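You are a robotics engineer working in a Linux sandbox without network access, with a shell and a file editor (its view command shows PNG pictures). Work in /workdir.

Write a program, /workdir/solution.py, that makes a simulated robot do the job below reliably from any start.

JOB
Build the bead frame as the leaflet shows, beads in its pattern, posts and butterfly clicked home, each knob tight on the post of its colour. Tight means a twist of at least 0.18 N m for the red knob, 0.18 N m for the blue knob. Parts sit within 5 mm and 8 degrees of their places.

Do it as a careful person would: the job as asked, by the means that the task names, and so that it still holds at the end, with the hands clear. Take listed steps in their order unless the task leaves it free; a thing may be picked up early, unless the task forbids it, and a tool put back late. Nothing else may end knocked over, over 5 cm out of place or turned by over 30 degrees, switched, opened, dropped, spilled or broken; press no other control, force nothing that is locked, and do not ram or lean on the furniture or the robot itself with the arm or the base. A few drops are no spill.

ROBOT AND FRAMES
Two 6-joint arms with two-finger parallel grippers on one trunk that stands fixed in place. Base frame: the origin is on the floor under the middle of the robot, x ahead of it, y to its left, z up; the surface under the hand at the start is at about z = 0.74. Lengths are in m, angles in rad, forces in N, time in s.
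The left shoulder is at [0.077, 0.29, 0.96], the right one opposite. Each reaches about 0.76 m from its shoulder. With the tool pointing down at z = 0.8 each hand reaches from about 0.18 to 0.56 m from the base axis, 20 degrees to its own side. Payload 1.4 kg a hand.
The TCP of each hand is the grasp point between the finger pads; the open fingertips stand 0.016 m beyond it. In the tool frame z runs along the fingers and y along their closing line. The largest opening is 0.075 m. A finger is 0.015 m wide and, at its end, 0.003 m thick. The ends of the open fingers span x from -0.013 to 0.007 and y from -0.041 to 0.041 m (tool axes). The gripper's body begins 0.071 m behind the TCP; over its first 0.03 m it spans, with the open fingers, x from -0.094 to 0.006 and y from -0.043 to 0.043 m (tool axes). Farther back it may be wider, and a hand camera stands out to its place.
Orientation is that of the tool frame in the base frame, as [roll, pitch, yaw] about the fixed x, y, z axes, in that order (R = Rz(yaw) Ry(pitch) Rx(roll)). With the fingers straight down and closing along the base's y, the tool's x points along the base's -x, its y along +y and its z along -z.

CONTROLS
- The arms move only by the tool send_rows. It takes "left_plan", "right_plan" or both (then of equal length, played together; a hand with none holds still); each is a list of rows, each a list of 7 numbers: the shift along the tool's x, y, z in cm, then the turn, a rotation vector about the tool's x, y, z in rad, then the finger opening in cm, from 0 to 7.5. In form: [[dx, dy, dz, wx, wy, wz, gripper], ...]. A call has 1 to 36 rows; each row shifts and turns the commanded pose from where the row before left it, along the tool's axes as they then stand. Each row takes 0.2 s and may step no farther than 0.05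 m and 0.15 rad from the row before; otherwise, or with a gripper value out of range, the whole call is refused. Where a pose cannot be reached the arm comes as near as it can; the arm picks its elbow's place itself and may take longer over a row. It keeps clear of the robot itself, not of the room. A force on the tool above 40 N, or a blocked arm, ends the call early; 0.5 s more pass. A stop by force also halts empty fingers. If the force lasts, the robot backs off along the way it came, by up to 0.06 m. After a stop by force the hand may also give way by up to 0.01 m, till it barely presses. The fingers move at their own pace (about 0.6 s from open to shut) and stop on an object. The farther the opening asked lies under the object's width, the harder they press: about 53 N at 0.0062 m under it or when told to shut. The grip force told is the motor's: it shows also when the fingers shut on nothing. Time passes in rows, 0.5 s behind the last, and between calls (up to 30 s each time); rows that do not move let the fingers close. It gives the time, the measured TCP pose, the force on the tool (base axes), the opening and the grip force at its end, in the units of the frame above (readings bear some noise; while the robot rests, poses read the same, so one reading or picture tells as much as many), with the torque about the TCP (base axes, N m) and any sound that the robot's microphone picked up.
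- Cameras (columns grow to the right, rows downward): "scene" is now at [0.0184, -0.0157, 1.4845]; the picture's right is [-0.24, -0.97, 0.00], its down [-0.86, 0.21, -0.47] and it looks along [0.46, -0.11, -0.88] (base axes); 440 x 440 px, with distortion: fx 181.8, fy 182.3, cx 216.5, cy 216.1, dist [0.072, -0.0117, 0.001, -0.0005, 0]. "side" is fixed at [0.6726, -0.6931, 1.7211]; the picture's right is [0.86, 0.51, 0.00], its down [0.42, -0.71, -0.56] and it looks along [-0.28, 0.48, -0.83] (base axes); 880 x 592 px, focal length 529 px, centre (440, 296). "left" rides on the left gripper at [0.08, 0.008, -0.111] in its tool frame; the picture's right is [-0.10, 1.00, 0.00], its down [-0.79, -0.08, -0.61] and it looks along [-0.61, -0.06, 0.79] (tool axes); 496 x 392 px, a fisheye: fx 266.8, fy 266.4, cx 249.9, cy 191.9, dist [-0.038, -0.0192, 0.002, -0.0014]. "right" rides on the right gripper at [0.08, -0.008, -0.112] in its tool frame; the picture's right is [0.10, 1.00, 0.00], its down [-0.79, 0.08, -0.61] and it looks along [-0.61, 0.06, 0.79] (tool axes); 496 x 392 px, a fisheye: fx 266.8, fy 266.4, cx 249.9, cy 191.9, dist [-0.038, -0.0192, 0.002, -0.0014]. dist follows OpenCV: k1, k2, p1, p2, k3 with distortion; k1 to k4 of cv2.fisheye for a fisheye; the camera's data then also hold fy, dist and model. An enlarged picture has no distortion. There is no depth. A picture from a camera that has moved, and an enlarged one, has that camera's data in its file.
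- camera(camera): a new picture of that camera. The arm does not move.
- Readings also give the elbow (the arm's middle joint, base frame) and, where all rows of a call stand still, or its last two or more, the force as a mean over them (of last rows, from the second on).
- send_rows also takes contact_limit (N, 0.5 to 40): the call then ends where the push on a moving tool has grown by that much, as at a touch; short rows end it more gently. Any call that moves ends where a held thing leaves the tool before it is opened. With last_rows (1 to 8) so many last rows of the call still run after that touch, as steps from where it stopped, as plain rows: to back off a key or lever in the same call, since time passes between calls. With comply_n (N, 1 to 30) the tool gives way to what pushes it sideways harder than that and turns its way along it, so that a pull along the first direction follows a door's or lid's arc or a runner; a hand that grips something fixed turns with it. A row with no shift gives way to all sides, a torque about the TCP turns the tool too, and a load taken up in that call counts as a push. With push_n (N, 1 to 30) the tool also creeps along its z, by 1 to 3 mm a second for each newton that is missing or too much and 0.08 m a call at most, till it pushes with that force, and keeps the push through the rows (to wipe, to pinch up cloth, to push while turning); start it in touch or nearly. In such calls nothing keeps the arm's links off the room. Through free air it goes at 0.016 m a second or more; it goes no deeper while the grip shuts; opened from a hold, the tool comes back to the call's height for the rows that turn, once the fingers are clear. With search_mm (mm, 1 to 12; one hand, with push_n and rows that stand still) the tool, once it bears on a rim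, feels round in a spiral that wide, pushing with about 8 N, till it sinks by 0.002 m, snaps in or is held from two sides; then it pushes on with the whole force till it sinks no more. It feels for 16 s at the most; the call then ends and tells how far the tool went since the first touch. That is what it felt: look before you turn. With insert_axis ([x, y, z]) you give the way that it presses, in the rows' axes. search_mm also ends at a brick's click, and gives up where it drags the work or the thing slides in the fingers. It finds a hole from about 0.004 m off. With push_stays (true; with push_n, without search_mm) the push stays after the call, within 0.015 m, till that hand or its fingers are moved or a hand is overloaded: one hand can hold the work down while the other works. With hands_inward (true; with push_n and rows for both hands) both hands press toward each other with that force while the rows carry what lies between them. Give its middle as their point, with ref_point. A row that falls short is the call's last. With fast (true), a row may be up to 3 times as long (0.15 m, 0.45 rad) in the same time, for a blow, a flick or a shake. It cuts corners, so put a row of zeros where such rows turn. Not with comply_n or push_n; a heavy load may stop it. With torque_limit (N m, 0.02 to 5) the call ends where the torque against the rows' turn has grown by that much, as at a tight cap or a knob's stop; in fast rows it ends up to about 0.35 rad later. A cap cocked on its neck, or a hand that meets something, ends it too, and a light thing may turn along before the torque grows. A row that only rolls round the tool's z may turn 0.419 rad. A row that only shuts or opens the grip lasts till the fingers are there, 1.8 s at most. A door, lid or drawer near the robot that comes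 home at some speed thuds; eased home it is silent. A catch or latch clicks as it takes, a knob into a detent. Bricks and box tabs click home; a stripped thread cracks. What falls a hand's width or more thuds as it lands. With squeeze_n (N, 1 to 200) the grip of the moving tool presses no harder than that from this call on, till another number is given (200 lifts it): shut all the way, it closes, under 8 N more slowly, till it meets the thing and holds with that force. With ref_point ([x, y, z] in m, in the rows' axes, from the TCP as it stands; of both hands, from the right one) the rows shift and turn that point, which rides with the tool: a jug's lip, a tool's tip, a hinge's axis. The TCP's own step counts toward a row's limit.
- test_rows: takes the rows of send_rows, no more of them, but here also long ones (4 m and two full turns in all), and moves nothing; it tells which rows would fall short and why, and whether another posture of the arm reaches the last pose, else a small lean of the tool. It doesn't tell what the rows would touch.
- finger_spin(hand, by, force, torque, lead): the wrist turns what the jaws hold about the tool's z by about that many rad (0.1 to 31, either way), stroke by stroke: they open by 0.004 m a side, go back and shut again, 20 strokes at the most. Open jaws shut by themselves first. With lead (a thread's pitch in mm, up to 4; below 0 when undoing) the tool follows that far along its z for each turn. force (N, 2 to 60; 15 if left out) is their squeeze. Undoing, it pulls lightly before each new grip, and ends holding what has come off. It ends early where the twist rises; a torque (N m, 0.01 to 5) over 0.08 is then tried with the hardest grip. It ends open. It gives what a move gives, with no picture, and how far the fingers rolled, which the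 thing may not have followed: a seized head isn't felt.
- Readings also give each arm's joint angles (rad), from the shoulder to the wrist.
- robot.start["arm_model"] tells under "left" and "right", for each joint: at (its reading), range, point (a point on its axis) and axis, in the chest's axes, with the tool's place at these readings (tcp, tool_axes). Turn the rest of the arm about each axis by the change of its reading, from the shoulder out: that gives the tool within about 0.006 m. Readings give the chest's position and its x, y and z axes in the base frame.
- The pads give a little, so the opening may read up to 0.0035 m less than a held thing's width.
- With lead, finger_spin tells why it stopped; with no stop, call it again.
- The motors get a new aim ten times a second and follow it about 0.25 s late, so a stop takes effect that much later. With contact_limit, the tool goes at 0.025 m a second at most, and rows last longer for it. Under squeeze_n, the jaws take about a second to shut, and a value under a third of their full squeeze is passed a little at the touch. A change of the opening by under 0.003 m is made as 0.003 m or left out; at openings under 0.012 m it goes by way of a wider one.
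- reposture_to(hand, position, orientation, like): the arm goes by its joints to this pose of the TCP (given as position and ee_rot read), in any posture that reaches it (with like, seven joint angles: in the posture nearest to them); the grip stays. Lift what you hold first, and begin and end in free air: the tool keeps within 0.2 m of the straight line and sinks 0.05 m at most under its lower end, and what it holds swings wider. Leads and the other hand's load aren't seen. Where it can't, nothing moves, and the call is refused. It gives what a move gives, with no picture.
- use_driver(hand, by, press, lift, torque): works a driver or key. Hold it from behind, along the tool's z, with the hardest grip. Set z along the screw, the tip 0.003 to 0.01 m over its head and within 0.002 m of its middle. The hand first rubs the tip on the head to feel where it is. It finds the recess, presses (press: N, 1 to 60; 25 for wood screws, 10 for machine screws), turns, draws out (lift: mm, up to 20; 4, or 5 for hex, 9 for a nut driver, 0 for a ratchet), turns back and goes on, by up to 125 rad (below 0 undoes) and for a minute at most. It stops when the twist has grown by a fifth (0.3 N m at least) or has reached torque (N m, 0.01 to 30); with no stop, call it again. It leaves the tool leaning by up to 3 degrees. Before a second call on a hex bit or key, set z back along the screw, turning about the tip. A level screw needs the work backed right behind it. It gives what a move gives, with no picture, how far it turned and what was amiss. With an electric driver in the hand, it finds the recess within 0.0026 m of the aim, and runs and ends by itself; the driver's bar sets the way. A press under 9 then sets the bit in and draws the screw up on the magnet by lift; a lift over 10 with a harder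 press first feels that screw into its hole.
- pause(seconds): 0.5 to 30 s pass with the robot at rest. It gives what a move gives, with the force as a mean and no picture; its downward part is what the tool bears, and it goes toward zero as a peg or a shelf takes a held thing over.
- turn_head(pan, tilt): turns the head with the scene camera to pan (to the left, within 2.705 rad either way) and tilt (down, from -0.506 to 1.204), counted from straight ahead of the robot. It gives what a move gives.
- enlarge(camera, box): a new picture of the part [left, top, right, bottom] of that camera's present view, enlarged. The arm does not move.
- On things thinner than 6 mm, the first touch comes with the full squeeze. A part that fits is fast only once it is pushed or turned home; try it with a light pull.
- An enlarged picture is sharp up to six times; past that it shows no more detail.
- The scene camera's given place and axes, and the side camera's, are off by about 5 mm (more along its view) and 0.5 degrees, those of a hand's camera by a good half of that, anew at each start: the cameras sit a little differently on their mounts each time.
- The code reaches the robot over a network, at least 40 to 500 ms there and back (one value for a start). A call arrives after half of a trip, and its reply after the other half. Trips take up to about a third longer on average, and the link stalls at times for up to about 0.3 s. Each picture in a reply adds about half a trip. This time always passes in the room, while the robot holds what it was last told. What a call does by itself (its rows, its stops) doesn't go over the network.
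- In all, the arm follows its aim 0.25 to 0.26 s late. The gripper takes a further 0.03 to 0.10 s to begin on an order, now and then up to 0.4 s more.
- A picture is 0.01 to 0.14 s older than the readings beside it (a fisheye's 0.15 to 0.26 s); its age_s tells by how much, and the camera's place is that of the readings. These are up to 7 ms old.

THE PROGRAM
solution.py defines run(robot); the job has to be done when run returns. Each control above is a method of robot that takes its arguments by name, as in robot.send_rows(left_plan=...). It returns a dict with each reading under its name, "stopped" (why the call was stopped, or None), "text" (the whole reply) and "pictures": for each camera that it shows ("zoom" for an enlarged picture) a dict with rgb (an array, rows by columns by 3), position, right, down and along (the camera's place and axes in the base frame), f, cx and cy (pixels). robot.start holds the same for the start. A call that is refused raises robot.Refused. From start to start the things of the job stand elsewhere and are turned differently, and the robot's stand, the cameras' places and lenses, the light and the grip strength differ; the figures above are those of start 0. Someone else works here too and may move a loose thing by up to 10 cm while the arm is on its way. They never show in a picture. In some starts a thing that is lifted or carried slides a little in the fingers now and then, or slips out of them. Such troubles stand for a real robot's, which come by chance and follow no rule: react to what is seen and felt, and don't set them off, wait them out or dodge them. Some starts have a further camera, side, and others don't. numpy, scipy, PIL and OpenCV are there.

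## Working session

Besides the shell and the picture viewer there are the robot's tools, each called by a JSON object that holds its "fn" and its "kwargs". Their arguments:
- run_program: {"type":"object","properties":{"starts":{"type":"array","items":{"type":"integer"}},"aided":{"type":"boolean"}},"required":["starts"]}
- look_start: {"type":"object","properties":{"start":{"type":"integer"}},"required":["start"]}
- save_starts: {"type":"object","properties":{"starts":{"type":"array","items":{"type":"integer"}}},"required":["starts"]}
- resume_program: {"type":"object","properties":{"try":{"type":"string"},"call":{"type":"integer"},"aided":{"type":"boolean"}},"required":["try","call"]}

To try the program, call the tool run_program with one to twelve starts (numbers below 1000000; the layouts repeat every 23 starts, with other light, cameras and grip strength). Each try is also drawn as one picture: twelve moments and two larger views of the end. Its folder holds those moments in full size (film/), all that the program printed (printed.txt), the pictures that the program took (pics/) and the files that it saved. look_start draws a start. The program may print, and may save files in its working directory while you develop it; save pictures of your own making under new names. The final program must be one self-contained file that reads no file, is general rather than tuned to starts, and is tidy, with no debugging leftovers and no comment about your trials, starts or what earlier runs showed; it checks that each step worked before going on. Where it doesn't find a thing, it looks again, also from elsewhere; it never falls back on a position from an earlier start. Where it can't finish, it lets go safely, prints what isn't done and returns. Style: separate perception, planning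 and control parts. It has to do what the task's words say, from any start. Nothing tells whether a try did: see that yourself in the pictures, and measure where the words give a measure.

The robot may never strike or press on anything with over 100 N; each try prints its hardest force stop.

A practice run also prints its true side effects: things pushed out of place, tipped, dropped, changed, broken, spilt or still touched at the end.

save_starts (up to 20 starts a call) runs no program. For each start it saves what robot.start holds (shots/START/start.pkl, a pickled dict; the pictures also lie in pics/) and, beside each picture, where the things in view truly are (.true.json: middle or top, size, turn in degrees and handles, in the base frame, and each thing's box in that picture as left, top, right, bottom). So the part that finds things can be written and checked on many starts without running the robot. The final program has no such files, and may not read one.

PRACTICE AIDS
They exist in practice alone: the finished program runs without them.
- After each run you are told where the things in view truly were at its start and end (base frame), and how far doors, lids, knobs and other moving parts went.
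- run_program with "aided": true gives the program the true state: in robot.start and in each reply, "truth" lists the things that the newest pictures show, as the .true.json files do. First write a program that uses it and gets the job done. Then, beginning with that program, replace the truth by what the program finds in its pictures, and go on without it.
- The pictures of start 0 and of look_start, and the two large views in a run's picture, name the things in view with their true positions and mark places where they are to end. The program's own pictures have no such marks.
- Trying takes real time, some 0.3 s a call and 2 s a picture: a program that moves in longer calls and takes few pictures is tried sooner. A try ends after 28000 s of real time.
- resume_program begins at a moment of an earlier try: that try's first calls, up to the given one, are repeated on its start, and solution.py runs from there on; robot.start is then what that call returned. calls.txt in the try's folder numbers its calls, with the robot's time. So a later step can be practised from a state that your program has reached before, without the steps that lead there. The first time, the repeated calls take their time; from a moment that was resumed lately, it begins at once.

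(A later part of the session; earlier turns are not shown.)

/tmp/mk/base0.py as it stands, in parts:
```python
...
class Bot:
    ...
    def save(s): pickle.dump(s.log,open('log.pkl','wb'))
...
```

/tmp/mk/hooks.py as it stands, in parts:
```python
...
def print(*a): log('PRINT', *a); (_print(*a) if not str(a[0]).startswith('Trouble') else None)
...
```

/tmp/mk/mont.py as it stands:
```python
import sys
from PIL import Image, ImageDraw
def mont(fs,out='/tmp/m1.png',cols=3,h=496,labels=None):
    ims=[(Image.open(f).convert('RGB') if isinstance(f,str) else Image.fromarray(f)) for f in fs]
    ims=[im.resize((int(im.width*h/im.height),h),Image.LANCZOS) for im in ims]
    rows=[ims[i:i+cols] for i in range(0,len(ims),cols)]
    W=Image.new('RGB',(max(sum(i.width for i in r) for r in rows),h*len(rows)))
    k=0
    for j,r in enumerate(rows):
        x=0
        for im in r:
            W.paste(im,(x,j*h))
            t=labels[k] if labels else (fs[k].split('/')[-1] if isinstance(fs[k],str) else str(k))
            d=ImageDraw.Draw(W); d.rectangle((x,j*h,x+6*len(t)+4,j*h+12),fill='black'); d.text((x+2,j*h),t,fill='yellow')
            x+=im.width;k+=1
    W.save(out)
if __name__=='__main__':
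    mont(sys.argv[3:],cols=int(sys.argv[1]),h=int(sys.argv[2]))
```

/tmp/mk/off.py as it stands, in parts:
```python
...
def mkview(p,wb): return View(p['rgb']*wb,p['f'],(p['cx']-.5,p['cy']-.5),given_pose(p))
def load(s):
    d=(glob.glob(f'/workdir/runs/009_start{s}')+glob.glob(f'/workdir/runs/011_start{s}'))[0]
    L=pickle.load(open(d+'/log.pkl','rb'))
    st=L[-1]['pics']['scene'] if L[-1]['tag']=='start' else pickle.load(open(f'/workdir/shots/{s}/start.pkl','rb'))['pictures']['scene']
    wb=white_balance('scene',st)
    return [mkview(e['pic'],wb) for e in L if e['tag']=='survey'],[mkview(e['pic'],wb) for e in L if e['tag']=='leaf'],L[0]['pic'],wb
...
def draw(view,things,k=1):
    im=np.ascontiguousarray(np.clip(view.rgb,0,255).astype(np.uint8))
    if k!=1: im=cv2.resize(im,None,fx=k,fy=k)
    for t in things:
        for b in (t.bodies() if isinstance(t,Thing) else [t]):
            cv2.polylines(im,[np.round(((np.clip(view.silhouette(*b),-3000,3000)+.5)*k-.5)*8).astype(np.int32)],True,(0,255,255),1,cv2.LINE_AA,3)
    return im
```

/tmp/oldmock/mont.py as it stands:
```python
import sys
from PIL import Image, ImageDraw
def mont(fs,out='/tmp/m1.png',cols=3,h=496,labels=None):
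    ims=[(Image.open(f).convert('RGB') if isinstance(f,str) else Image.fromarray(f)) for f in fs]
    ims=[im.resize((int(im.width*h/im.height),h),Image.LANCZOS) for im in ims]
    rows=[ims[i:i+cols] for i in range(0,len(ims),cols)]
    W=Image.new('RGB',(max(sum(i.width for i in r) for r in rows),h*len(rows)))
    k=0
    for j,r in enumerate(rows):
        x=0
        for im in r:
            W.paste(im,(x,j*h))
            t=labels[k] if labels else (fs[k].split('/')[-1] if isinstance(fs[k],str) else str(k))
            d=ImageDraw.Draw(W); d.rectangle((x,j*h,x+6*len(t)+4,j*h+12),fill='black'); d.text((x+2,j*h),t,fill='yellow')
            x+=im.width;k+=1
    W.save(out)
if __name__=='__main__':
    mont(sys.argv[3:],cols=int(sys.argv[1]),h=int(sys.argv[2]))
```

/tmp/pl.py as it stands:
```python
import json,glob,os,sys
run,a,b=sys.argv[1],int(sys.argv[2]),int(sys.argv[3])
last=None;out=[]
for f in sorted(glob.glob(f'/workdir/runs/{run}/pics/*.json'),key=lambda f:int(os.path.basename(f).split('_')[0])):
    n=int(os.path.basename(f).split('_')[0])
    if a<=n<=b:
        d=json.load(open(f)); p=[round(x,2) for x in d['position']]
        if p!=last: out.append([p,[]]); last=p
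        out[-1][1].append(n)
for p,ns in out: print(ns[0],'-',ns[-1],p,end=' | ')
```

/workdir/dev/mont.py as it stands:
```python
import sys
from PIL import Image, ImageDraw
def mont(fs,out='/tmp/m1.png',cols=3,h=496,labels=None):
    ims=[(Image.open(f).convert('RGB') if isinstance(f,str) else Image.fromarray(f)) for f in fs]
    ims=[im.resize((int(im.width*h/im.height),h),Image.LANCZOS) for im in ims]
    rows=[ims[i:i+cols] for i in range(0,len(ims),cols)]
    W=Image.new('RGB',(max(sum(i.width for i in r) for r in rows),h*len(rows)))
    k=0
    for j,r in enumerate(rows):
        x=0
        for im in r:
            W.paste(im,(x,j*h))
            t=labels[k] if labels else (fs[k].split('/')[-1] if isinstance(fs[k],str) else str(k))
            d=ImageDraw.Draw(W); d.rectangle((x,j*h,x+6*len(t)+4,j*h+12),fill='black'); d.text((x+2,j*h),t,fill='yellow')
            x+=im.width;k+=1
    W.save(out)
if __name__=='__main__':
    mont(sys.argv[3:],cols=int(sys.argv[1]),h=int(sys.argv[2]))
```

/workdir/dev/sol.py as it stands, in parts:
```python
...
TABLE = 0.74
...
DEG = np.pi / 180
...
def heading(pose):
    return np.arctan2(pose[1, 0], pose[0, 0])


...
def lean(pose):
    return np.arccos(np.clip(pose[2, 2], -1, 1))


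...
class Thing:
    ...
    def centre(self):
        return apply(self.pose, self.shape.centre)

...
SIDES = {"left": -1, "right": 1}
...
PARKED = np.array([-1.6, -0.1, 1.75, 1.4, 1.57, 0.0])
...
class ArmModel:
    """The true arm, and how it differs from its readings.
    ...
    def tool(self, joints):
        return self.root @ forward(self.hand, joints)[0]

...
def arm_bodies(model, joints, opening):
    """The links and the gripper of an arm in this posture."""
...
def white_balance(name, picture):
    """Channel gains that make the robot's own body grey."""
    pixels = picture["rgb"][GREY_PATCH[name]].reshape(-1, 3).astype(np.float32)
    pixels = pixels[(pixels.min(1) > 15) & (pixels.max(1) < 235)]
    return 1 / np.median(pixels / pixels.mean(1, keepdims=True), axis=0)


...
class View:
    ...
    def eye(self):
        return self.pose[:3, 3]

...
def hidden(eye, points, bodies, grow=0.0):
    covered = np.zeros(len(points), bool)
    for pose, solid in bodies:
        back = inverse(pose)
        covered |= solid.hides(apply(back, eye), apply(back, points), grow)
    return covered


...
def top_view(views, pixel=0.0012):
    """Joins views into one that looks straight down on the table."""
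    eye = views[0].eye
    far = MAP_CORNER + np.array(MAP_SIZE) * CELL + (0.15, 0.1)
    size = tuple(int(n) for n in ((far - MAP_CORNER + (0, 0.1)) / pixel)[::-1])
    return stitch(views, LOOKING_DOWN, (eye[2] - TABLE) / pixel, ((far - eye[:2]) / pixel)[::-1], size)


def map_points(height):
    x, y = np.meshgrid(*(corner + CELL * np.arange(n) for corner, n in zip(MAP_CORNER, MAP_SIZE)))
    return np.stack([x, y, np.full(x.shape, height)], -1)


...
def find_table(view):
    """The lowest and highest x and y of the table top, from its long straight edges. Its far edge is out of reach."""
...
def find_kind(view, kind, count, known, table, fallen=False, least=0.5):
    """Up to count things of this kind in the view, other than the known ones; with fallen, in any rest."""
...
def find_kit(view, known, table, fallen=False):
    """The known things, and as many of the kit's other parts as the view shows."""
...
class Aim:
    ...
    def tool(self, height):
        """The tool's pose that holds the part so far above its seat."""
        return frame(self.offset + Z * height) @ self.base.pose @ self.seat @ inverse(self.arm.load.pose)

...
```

```bash
cd /workdir; python3 /tmp/pl.py 051_start215 0 330; cat > dev/t60.py <<'E'
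from off import *
from PIL import Image
run=sys.argv[1]; P=f'/workdir/runs/{run}/pics/'
def pic(n):
    f=glob.glob(P+f'{n:03d}_*.json')[0]; d=json.load(open(f)); d['rgb']=np.array(Image.open(f[:-4]+'png').convert('RGB')); return d
st=[f for f in sorted(glob.glob(P+'*_scene.png'))][0]
wb=white_balance('scene',{'rgb':np.array(Image.open(st).convert('RGB'))})
ims=[]
for first in map(int,sys.argv[2:]):
    vs=[mkview(pic(n),wb) for n in range(first,first+8)]
    m=ArmModel('right',np.eye(4)); m2=ArmModel('left',np.eye(4))
    for v in vs: v.blinds=arm_bodies(m,PARKED,0.075)+arm_bodies(m2,PARKED,0.075)
    top=top_view(vs); table=find_table(top); print(table)
    things=find_kit(top,[],table,fallen=first>100)
    print([(t.kind,t.centre.round(3).tolist(),round(heading(t.pose)/DEG),round(lean(t.pose)/DEG),round(t.merit,2)) for t in things if t.kind in('rail','stand','base')])
    ims.append(draw(top,things))
Image.fromarray(np.vstack(ims)).save('/tmp/m1.png')
E
```

```text
0 - 0 [0.24, 0.35, 1.08] | 0 - 0 [0.02, -0.03, 1.49] | 0 - 0 [-0.19, 0.36, 1.67] | 0 - 0 [0.17, -0.39, 1.11] | 5 - 9 [0.04, 0.0, 1.5] | 11 - 15 [0.04, 0.02, 1.51] | 17 - 26 [0.03, -0.01, 1.49] | 30 - 31 [0.25, 0.02, 1.02] | 32 - 32 [0.03, -0.01, 1.49] | 34 - 35 [0.24, -0.07, 1.0] | 36 - 36 [0.03, -0.01, 1.49] | 39 - 40 [0.38, -0.07, 0.95] | 41 - 41 [0.03, -0.01, 1.49] | 43 - 44 [0.37, -0.01, 1.04] | 45 - 45 [0.03, -0.01, 1.49] | 49 - 49 [0.19, -0.11, 0.98] | 50 - 50 [0.03, -0.01, 1.49] | 52 - 52 [0.19, -0.19, 0.97] | 53 - 53 [0.03, -0.01, 1.49] | 57 - 58 [0.19, -0.52, 0.99] | 59 - 59 [0.03, -0.01, 1.49] | 62 - 62 [0.37, -0.4, 1.0] | 63 - 63 [0.03, -0.01, 1.49] | 65 - 65 [0.22, -0.4, 1.09] | 66 - 66 [0.03, -0.01, 1.49] | 69 - 69 [0.25, -0.26, 0.98] | 70 - 70 [0.03, -0.01, 1.49] | 73 - 73 [0.16, -0.09, 1.02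] | 74 - 74 [0.03, -0.01, 1.49] | 77 - 78 [0.4, -0.34, 1.09] | 79 - 98 [0.03, -0.01, 1.49] | 101 - 101 [0.2, -0.73, 0.88] | 103 - 105 [0.26, -0.74, 0.96] | 108 - 109 [0.39, -0.54, 0.93] | 113 - 116 [0.3, -0.32, 0.97] | 118 - 123 [0.3, -0.32, 0.95] | 132 - 135 [0.33, -0.29, 0.93] | 145 - 149 [0.33, -0.29, 0.96] | 152 - 152 [0.03, -0.01, 1.49] | 155 - 155 [0.2, -0.2, 0.99] | 156 - 156 [0.03, -0.01, 1.49] | 159 - 160 [0.15, -0.12, 0.96] | 161 - 161 [0.03, -0.01, 1.49] | 164 - 165 [0.37, -0.1, 0.95] | 166 - 166 [0.03, -0.01, 1.49] | 170 - 170 [0.23, -0.54, 0.98] | 171 - 171 [0.03, -0.01, 1.49] | 173 - 173 [0.26, -0.34, 0.99] | 174 - 174 [0.03, -0.01, 1.49] | 177 - 178 [0.34, -0.15, 0.96] | 179 - 179 [0.03, -0.01, 1.49] | 182 - 183 [0.46, -0.06, 1.07] | 185 - 186 [0.46, -0.06, 1.06] | 194 - 196 [0.46, -0.05, 1.02] | 199 - 203 [0.44, -0.34, 1.04] | 204 - 204 [0.03, -0.01, 1.49] | 205 - 205 [0.44, -0.34, 1.04] | 208 - 216 [0.37, -0.34, 1.03] | 218 - 221 [0.38, -0.34, 1.03] | 223 - 226 [0.37, -0.34, 1.03] | 233 - 237 [0.38, -0.34, 1.07] | 241 - 243 [0.36, -0.09, 1.04] | 250 - 253 [0.37, -0.09, 1.0] | 256 - 261 [0.37, -0.25, 1.02] | 262 - 262 [0.03, -0.01, 1.49] | 263 - 264 [0.37, -0.25, 1.02] | 267 - 269 [0.33, -0.25, 1.02] | 271 - 273 [0.33, -0.25, 1.01] | 281 - 285 [0.33, -0.24, 1.06] | 287 - 290 [0.3, -0.39, 1.0] | 293 - 295 [0.35, -0.07, 1.03] | 303 - 306 [0.37, -0.05, 0.99] | 308 - 312 [0.27, -0.28, 1.01] | 313 - 313 [0.03, -0.01, 1.49] | 314 - 315 [0.27, -0.28, 1.01] | 319 - 325 [0.22, -0.28, 1.0] | 
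```

```bash
cd /workdir; P=runs/051_start215/pics; ls $P | grep -v json | sed -n '75,100p' | tr '\n' ' '; python3 dev/mont.py 4 420 $P/019_zoom.png $P/020_zoom.png $P/101_zoom.png $P/103_zoom.png $P/104_zoom.png $P/105_zoom.png $P/108_zoom.png $P/109_zoom.png
```

```text
109_zoom.png 113_zoom.png 114_zoom.png 115_zoom.png 116_zoom.png 118_zoom.png 119_zoom.png 120_zoom.png 121_zoom.png 122_zoom.png 123_zoom.png 132_zoom.png 133_zoom.png 134_zoom.png 135_zoom.png 145_zoom.png 146_zoom.png 147_zoom.png 148_zoom.png 149_zoom.png 152_zoom.png 155_zoom.png 156_zoom.png 159_zoom.png 160_zoom.png 161_zoom.png Traceback (most recent call last):
  File "/workdir/dev/mont.py", line 18, in <module>
    mont(sys.argv[3:],cols=int(sys.argv[1]),h=int(sys.argv[2]))
    ~~~~^^^^^^^^^^^^^^^^^^^^^^^^^^^^^^^^^^^^^^^^^^^^^^^^^^^^^^^
  File "/workdir/dev/mont.py", line 4, in mont
    ims=[(Image.open(f).convert('RGB') if isinstance(f,str) else Image.fromarray(f)) for f in fs]
          ~~~~~~~~~~^^^
    fp = builtins.open(filename, "rb")
FileNotFoundError: [Errno 2] No such file or directory: 'runs/051_start215/pics/104_zoom.png'
```

View /tmp/m1.png

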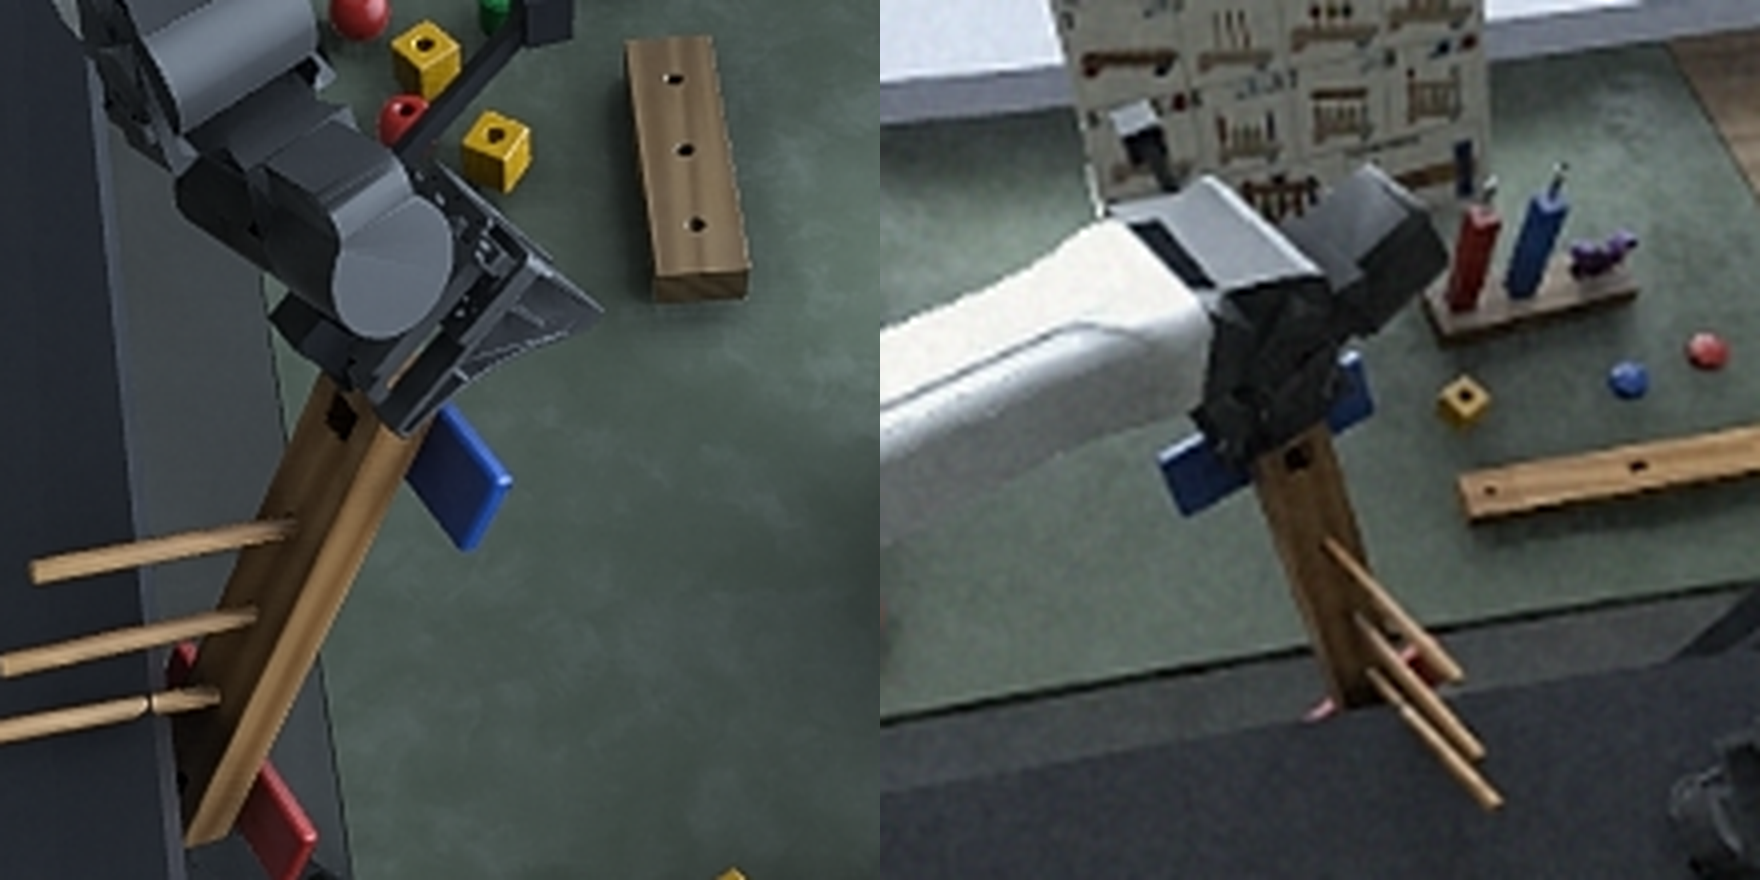

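```bash
cd /workdir; P=runs/051_start215/pics; python3 dev/mont.py 4 400 $P/083_zoom.png $P/084_zoom.png $P/091_zoom.png $P/101_zoom.png $P/103_zoom.png $P/105_zoom.png $P/108_zoom.png $P/109_zoom.png
```

```text
Traceback (most recent call last):
  File "/workdir/dev/mont.py", line 18, in <module>
    mont(sys.argv[3:],cols=int(sys.argv[1]),h=int(sys.argv[2]))
    ~~~~^^^^^^^^^^^^^^^^^^^^^^^^^^^^^^^^^^^^^^^^^^^^^^^^^^^^^^^
  File "/workdir/dev/mont.py", line 4, in mont
    ims=[(Image.open(f).convert('RGB') if isinstance(f,str) else Image.fromarray(f)) for f in fs]
          ~~~~~~~~~~^^^
FileNotFoundError: [Errno 2] No such file or directory: 'runs/051_start215/pics/091_zoom.png'
```

View /tmp/m1.png

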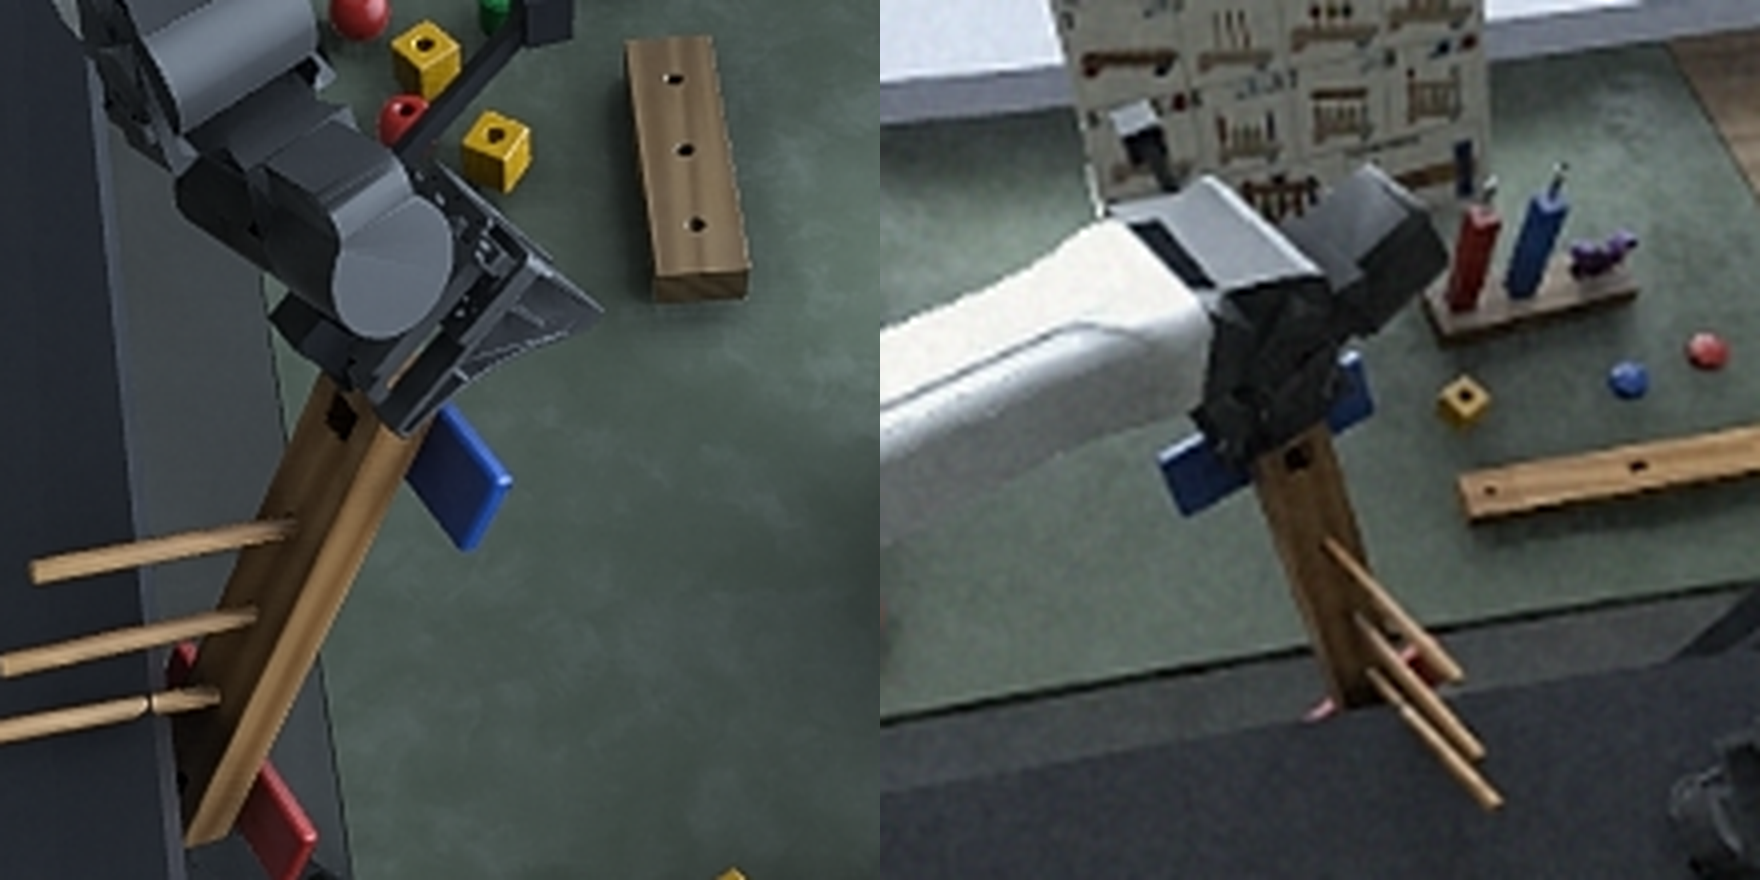

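```bash
cd /workdir; P=runs/051_start215/pics; ls $P | grep -v json | awk -F_ '$1>=76 && $1<=110' | tr '\n' ' '; python3 dev/mont.py 5 340 $(ls $P/08[2-4]_zoom.png $P/09[0-3]_*.png $P/10[0-9]_zoom.png 2>/dev/null) && echo done
```

```text
077_zoom.png 078_zoom.png 079_zoom.png 082_zoom.png 083_zoom.png 084_zoom.png 085_zoom.png 086_zoom.png 087_zoom.png 088_zoom.png 089_zoom.png 090_zoom.png 092_zoom.png 093_zoom.png 094_zoom.png 095_zoom.png 096_zoom.png 097_zoom.png 098_zoom.png 101_zoom.png 103_zoom.png 105_zoom.png 108_zoom.png 109_zoom.png done
```

View /tmp/m1.png

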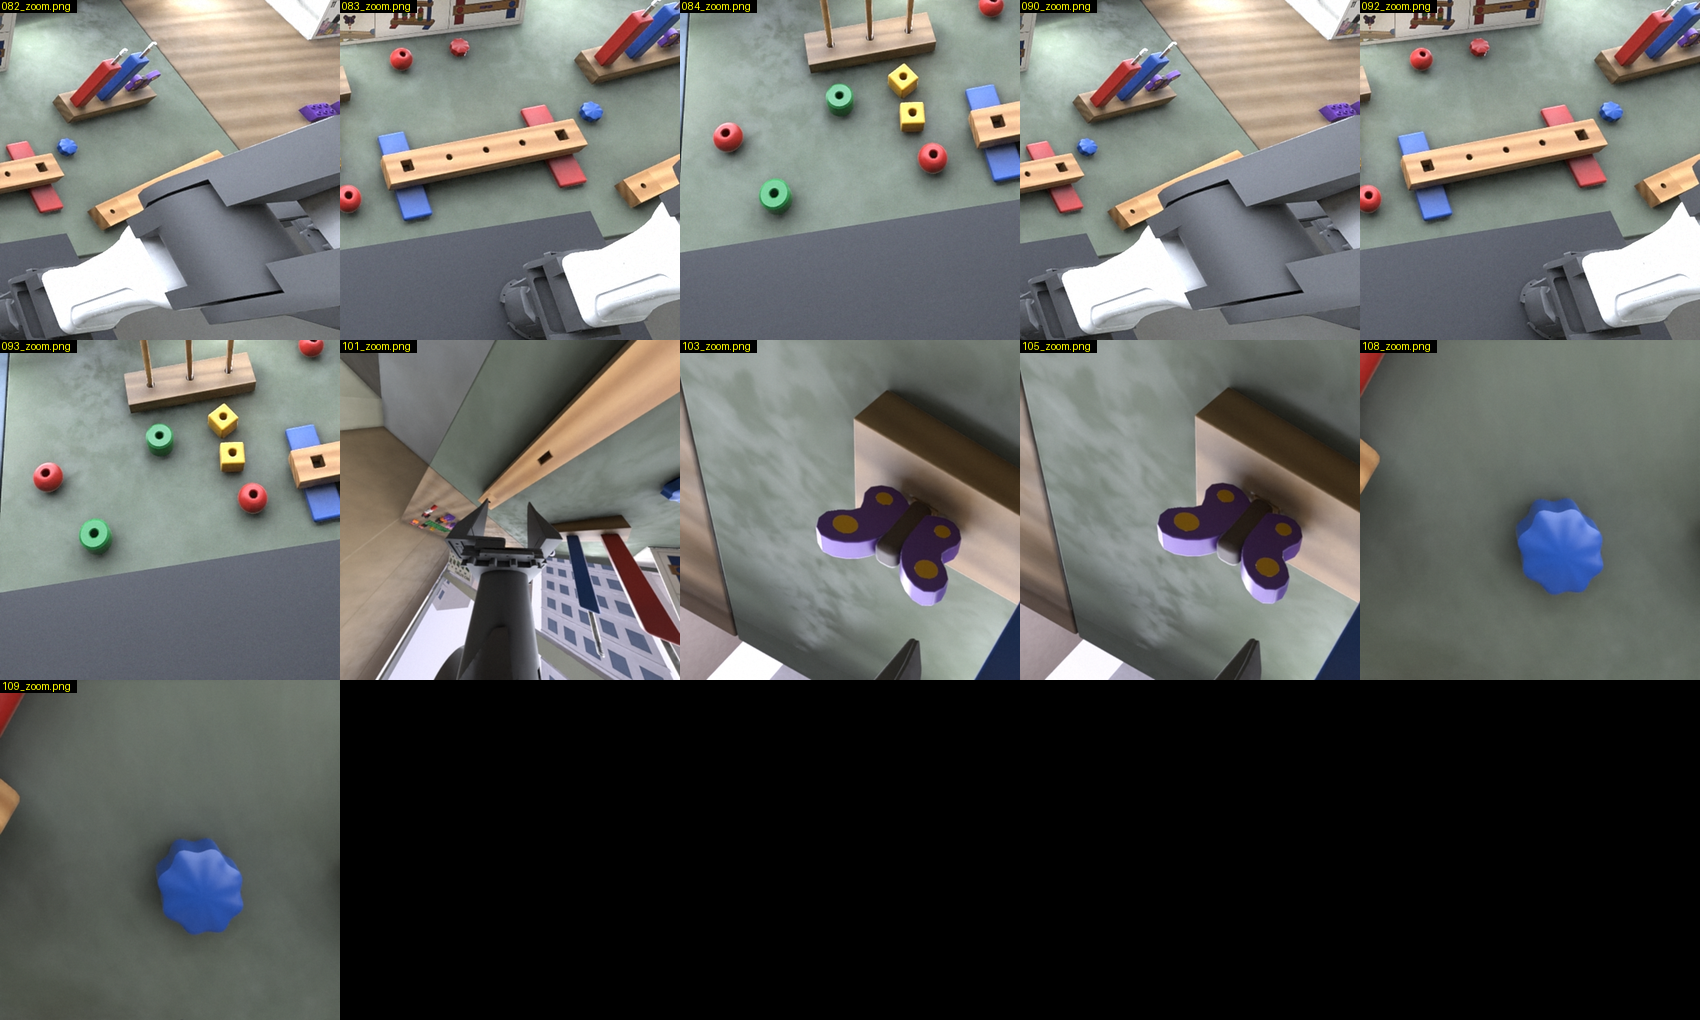

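```bash
cd /workdir/dev; cat > t61.py <<'E'
from off import *
from PIL import Image
P='/workdir/runs/051_start215/pics/'
def pic(n):
    f=glob.glob(P+f'{n:03d}_*.json')[0]; d=json.load(open(f)); d['rgb']=np.array(Image.open(f[:-4]+'png').convert('RGB')); return d
eye=np.array([0.025,-0.011,1.49])
pts=map_points(TABLE+0.01)[::3,::3].reshape(-1,3); pts=pts[(pts[:,0]>0.19)&(pts[:,1]>-0.92)&(pts[:,1]<0.6)]
for q in (PARKED,[-1.6,0.3,1.4,1.4,1.57,0],[-1.6,0.5,1.2,1.4,1.57,0],[-1.6,0.7,1.0,1.4,1.57,0],[-1.65,0.6,1.0,1.3,1.57,0]):
    q=np.array(q,float); out=[]
    for h in SIDES:
        m=ArmModel(h,np.eye(4)); hid=hidden(eye,pts,arm_bodies(m,q,0.075))
        out.append((h,int(hid.sum()),pts[hid][:,:2].min(0) if hid.any() else 0,pts[hid][:,:2].max(0) if hid.any() else 0,m.tool(q)[:3,3]))
    print(q,out)
wb=white_balance('right',{'rgb':np.array(Image.open(glob.glob(P+'000_right.png')[0]).convert('RGB'))})
v=mkview(pic(101),wb); table=np.array([(0.17,-0.9),(0.93,0.3)])
import sol
for fallen in (True,False):
    for t in find_kind(v,'rail',3,[],table,fallen): print(fallen,t.centre,heading(t.pose)/DEG,lean(t.pose)/DEG,t.merit)
E
PYTHONPATH=.:$PYTHONPATH python3 t61.py
```

```text
[-1.6  -0.1   1.75  1.4   1.57  0.  ] [('left', 0, 0, 0, array([0.0537, 0.5207, 1.0198])), ('right', 306, array([ 0.198, -0.912]), array([ 0.306, -0.579]), array([ 0.0537, -0.5207,  1.0198]))]
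[-1.6   0.3   1.4   1.4   1.57  0.  ] [('left', 0, 0, 0, array([0.0509, 0.6146, 0.9982])), ('right', 57, array([ 0.198, -0.912]), array([ 0.234, -0.723]), array([ 0.0509, -0.6146,  0.9982]))]
[-1.6   0.5   1.2   1.4   1.57  0.  ] [('left', 0, 0, 0, array([0.0495, 0.6631, 0.9777])), ('right', 18, array([ 0.198, -0.912]), array([ 0.207, -0.804]), array([ 0.0495, -0.6631,  0.9777]))]
[-1.6   0.7   1.    1.4   1.57  0.  ] [('left', 0, 0, 0, array([0.0483, 0.7066, 0.9479])), ('right', 0, 0, 0, array([ 0.0483, -0.7066,  0.9479]))]
[-1.65  0.6   1.    1.3   1.57  0.  ] [('left', 0, 0, 0, array([0.0261, 0.7291, 0.9869])), ('right', 0, 0, 0, array([ 0.0261, -0.7291,  0.9869]))]
True [ 0.2323 -0.6333  0.754 ] -80.2095515166577 0.0 0.8511061946902656
False [ 0.2323 -0.6333  0.754 ] -80.2095515166577 0.0 0.8511061946902656
```

```bash
cd /workdir; python3 /tmp/pl.py 051_start215 650 790; echo; python3 - <<'E'
L=[l.split() for l in open('/workdir/runs/051_start215/calls.txt')]
t0=0;s=''
for l in L:
    if not l[0].isdigit(): continue
    t=float(l[1])
    if 610<int(l[0])<700: s+=f"{l[0]}:{l[3][:4]}{t-t0:.1f} " if l[3]!='enlarge' or t-t0>1 else '.'
    t0=t
print(s)
E
P=runs/051_start215/pics; python3 dev/mont.py 6 300 $(ls $P/68[0-9]_zoom.png $P/69[0-9]_zoom.png $P/70[0-1]_zoom.png $P/70[56]_zoom.png $P/71[3-5]_zoom.png $P/76[0-5]_zoom.png $P/77[23]_zoom.png $P/780_zoom.png 2>/dev/null) && echo done
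```

```text
654 - 658 [0.22, -0.28, 1.06] | 661 - 665 [0.22, -0.28, 1.05] | 671 - 675 [0.21, -0.28, 1.01] | 678 - 679 [0.4, -0.5, 1.04] | 682 - 683 [0.43, -0.52, 1.02] | 691 - 698 [0.03, -0.01, 1.49] | 699 - 701 [0.24, -0.38, 1.11] | 705 - 712 [0.03, -0.01, 1.49] | 713 - 715 [0.23, -0.37, 1.11] | 718 - 721 [0.2, -0.52, 0.99] | 722 - 722 [0.03, -0.01, 1.49] | 723 - 724 [0.2, -0.52, 0.99] | 726 - 729 [0.19, -0.53, 0.95] | 730 - 730 [0.03, -0.01, 1.49] | 731 - 732 [0.19, -0.53, 0.95] | 735 - 738 [0.19, -0.48, 0.94] | 740 - 740 [0.19, -0.48, 0.93] | 753 - 757 [0.15, -0.48, 0.93] | 760 - 760 [0.39, -0.54, 1.01] | 763 - 765 [0.43, -0.56, 0.99] | 772 - 779 [0.03, -0.01, 1.49] | 780 - 781 [0.22, -0.36, 1.11] | 783 - 787 [0.4, -0.34, 1.0] | 788 - 788 [0.03, -0.01, 1.49] | 789 - 790 [0.4, -0.34, 1.0] | 
....615:send1.0 616:send0.9 ..619:send1.1 ..622:send3.6 623:send1.5 624:send2.9 625:send1.1 626:send1.6 .....632:send1.3 633:send4.3 ..636:send1.6 ..639:send1.3 640:send0.9 641:send0.9 642:send1.0 643:send1.1 644:send1.6 645:send4.1 ........654:enla7.6 ..657:send3.7 658:send0.9 659:send2.4 ........668:enla6.9 ..671:send3.8 .......679:send1.9 .......687:send1.7 688:send0.9 ..691:send1.0 .693:send1.1 .695:send3.8 696:send1.6 697:send1.5 698:send1.7 699:send1.4 
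done
```

View /tmp/m1.png

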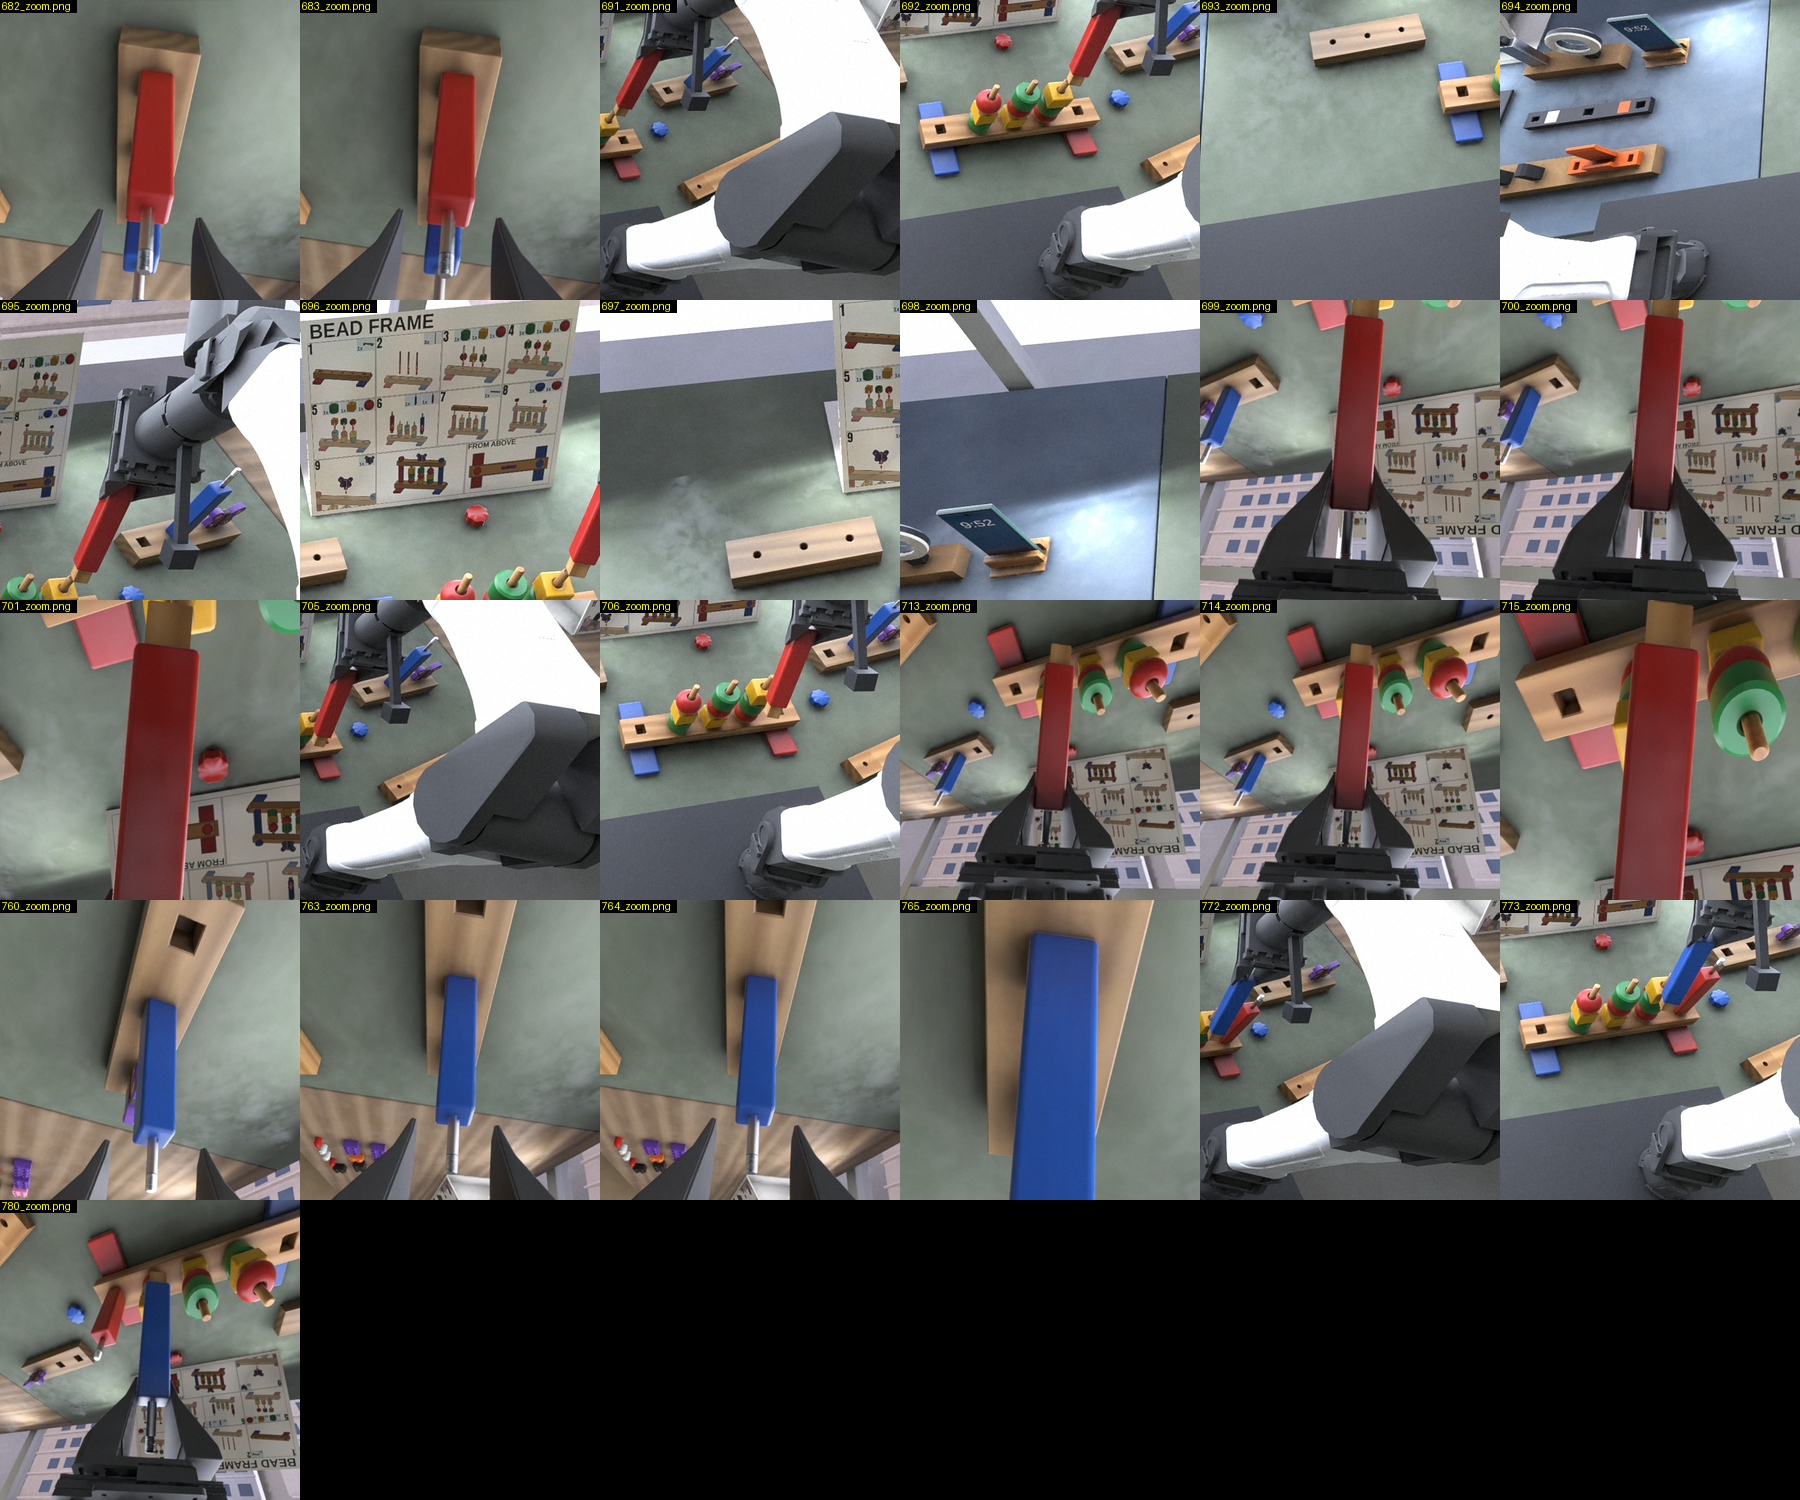

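```bash
cd /workdir; cat > solution.py <<'E'
def run(robot):
    print(robot.start["text"])
    for c in ("scene", "right", "side"):
        try:
            robot.camera(camera=c)
        except Exception as e:
            print(c, e)
E
grep -h "plan .* post\|calibrated" runs/0*_start{169,77,31,54,100,123,146,192}/log.txt 2>/dev/null | cut -c1-200
```

```text
[110 223s]   calibrated 21 ('left', [0.0, -0.6, -0.1, 0.3, -0.6, 0.5], [3.0, 3.0, -3.0]) ('right', [0.9, 0.1, 0.5, -1.3, 3.0, -4.0], [-1.0, 6.0, 1.0])
[66 106s]   calibrated 13 ('left', [-0.0, -0.8, 0.1, 0.2, -0.6, 0.4], [4.0, 3.0, -4.0]) ('right', [0.7, -0.3, 0.1, -0.7, 2.8, -4.2], [1.0, 7.0, -1.0])
[177 297s]   calibrated 20 ('left', [-0.0, -0.7, 0.0, 0.2, -0.6, 0.4], [3.0, 3.0, -3.0]) ('right', [0.7, -0.0, 0.4, -1.3, 3.0, -4.3], [-0.0, 7.0, 1.0])
[711 906s]   plan right red post [ 0.452 -0.657  0.842] slant 30 cost 0.5 to [ 0.326 -0.474  0.763]
[774 967s]   plan right blue post [ 0.462 -0.727  0.842] slant 40 cost 4.2 to [ 0.325 -0.204  0.762]
[53 149s]   calibrated 13 ('left', [0.3, -0.6, 0.1, 0.3, -0.3, 0.3], [5.0, 3.0, -1.0]) ('right', [0.4, 0.4, 0.2, -1.2, 3.1, -4.8], [-1.0, 10.0, 2.0])
[146 323s]   calibrated 20 ('left', [0.2, -0.6, 0.2, 0.1, -0.4, 0.2], [4.0, 3.0, -1.0]) ('right', [0.5, 0.4, 0.4, -1.4, 3.1, -4.7], [-2.0, 9.0, 3.0])
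[787 1024s]   plan right red post [ 0.444 -0.65   0.842] slant 25 cost 0.5 to [ 0.356 -0.472  0.762]
[843 1081s]   plan right blue post [ 0.451 -0.712  0.842] slant 35 cost 3.4 to [ 0.287 -0.213  0.762]
[63 134s]   calibrated 13 ('left', [0.1, -0.4, 0.5, 0.3, -0.3, 0.7], [6.0, 2.0, 0.0]) ('right', [0.6, -0.5, 0.3, -0.6, 3.0, -4.5], [1.0, 9.0, -2.0])
[132 254s]   calibrated 20 ('left', [0.0, -0.6, 0.3, 0.4, -0.3, 0.8], [6.0, 2.0, -0.0]) ('right', [0.7, -0.4, 0.4, -0.7, 3.0, -4.6], [1.0, 8.0, -1.0])
[605 810s]   plan right red post [ 0.448 -0.649  0.842] slant 30 cost 0.5 to [ 0.339 -0.206  0.761]
```

{"fn": "resume_program", "kwargs": {"try": "051_start215", "call": 657}}

```text
start 215: the program ran to its end; ended at 783 s after 3 calls; force stops 0; side effects: bf post red is still touched; picture: runs/053_start215/film.png
truly, at the start (base frame, m): frame base middle [0.299, -0.36, 0.762], turned 93.0 degrees; wooden rod middle [0.466, 0.005, 0.827], turned -176.0 degrees; wooden rod middle [0.471, -0.059, 0.827], turned -176.0 degrees; wooden rod middle [0.475, -0.124, 0.827], turned -176.0 degrees; ball bead middle [0.26, -0.123, 0.757], turned -52.0 degrees; ball bead middle [0.513, -0.278, 0.757], turned 117.0 degrees; ball bead middle [0.337, 0.171, 0.757], turned 170.0 degrees; cube bead middle [0.328, -0.105, 0.757], turned 174.0 degrees; cube bead middle [0.659, -0.036, 0.757], turned 119.0 degrees; cube bead middle [0.39, -0.101, 0.757], turned 32.0 degrees; drum bead middle [0.372, 0.0, 0.757], turned 141.0 degrees; drum bead middle [0.673, 0.053, 0.757], turned 166.0 degrees; drum bead middle [0.239, 0.104, 0.757], turned -49.0 degrees; top rail middle [0.24, -0.727, 0.754], turned 104.0 degrees; red post middle [0.448, -0.649, 0.843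], turned -83.0 degrees; red knob middle [0.528, -0.4, 0.75], turned 86.0 degrees
truly, at the end (base frame, m): frame base middle [0.328, -0.338, 0.762], turned 90.0 degrees; wooden rod middle [0.328, -0.274, 0.842], turned 153.0 degrees; wooden rod middle [0.328, -0.338, 0.842], turned 79.0 degrees; wooden rod middle [0.328, -0.402, 0.842], turned 146.0 degrees; ball bead middle [0.327, -0.402, 0.801], turned 164.0 degrees; ball bead middle [0.329, -0.339, 0.836], turned 95.0 degrees; ball bead middle [0.329, -0.273, 0.871], turned 114.0 degrees; cube bead middle [0.328, -0.338, 0.801], turned 179.0 degrees; cube bead middle [0.329, -0.403, 0.871], turned -5.0 degrees; cube bead middle [0.328, -0.273, 0.836], turned 90.0 degrees; drum bead middle [0.328, -0.274, 0.801], turned 91.0 degrees; drum bead middle [0.329, -0.339, 0.871], turned 65.0 degrees; drum bead middle [0.328, -0.402, 0.836], turned -162.0 degrees; top rail middle [0.24, -0.727, 0.754], turned 104.0 degrees; red post middle [0.277, -0.497, 0.9], turned 1.0 degrees; red knob middle [0.528, -0.4, 0.75], turned 86.0 degrees
t: 782.3
left_position: [0.0499, 0.525, 1.0225]
left_ee_rot: [3.14, 0.11, -1.55]
left_ft_force: [-0.1, -0.1, 0.6]
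left_moment: [0.0, 0.0, 0.0]
left_width: 0.075
left_finger_force: 0.1
left_joint angles: [-1.613, -0.098, 0.0, 1.735, 1.395, 1.569, -0.021]
left_elbow: [0.06, 0.2941, 1.2228]
right_position: [0.2902, -0.5015, 0.9388]
right_ee_rot: [2.997, 0.562, 2.995]
right_ft_force: [2.2, -1.7, 1.5]
right_moment: [0.02, 0.1, -0.07]
right_width: 0.0255
right_finger_force: 54.1
right_joint angles: [-0.888, -0.04, 0.0, 2.059, 0.787, 1.091, -0.702]
right_elbow: [0.066, -0.3071, 1.224]
right joints allow a turn about the tool's z of: [2.967, -1.396]
chest position: [-0.0001, -0.0, 0.9602]
chest axes: [[1.0, 0.0, 0.0], [0.0, 1.0, 0.0], [0.0, 0.0, 1.0]]
head pan, tilt: [-0.148, 1.0]
```

```bash
cd /workdir; cp /tmp/clean_051.py solution.py; python3 - <<'E'
import pickle
s=pickle.load(open('shots/0/start.pkl','rb'))
for j in s['arm_model']['right']['joints'] if 'joints' in s['arm_model']['right'] else s['arm_model']['right']: print(j)
E
grep -h "held up\|out of the" runs/0{43,47,48,50}_*/log.txt | cut -c1-160 | head -20; grep -l "held up\|out of the" runs/0{43,47,48,50}_*/log.txt; python3 dev/mont.py 3 500 runs/053_start215/pics/*.png
```

```text
at
range
point
axis
slides
tcp
tool_axes
[274 411s] PRINT Trouble: a pose is out of the right arm's reach.
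[1039 1176s] PRINT Trouble: the red post has slipped out of the right hand.
[702 882s] PRINT Trouble: the drum has slipped out of the right hand.
[1398 1765s] PRINT Trouble: a pose is out of the right arm's reach.
[816 1047s] PRINT Trouble: the rail has slipped out of the right hand.
[221 297s] PRINT Trouble: the base has slipped out of the right hand.
runs/043_start140/log.txt
runs/043_start144/log.txt
runs/047_start168/log.txt
runs/048_start169/log.txt
runs/048_start188/log.txt
runs/050_start205/log.txt
```

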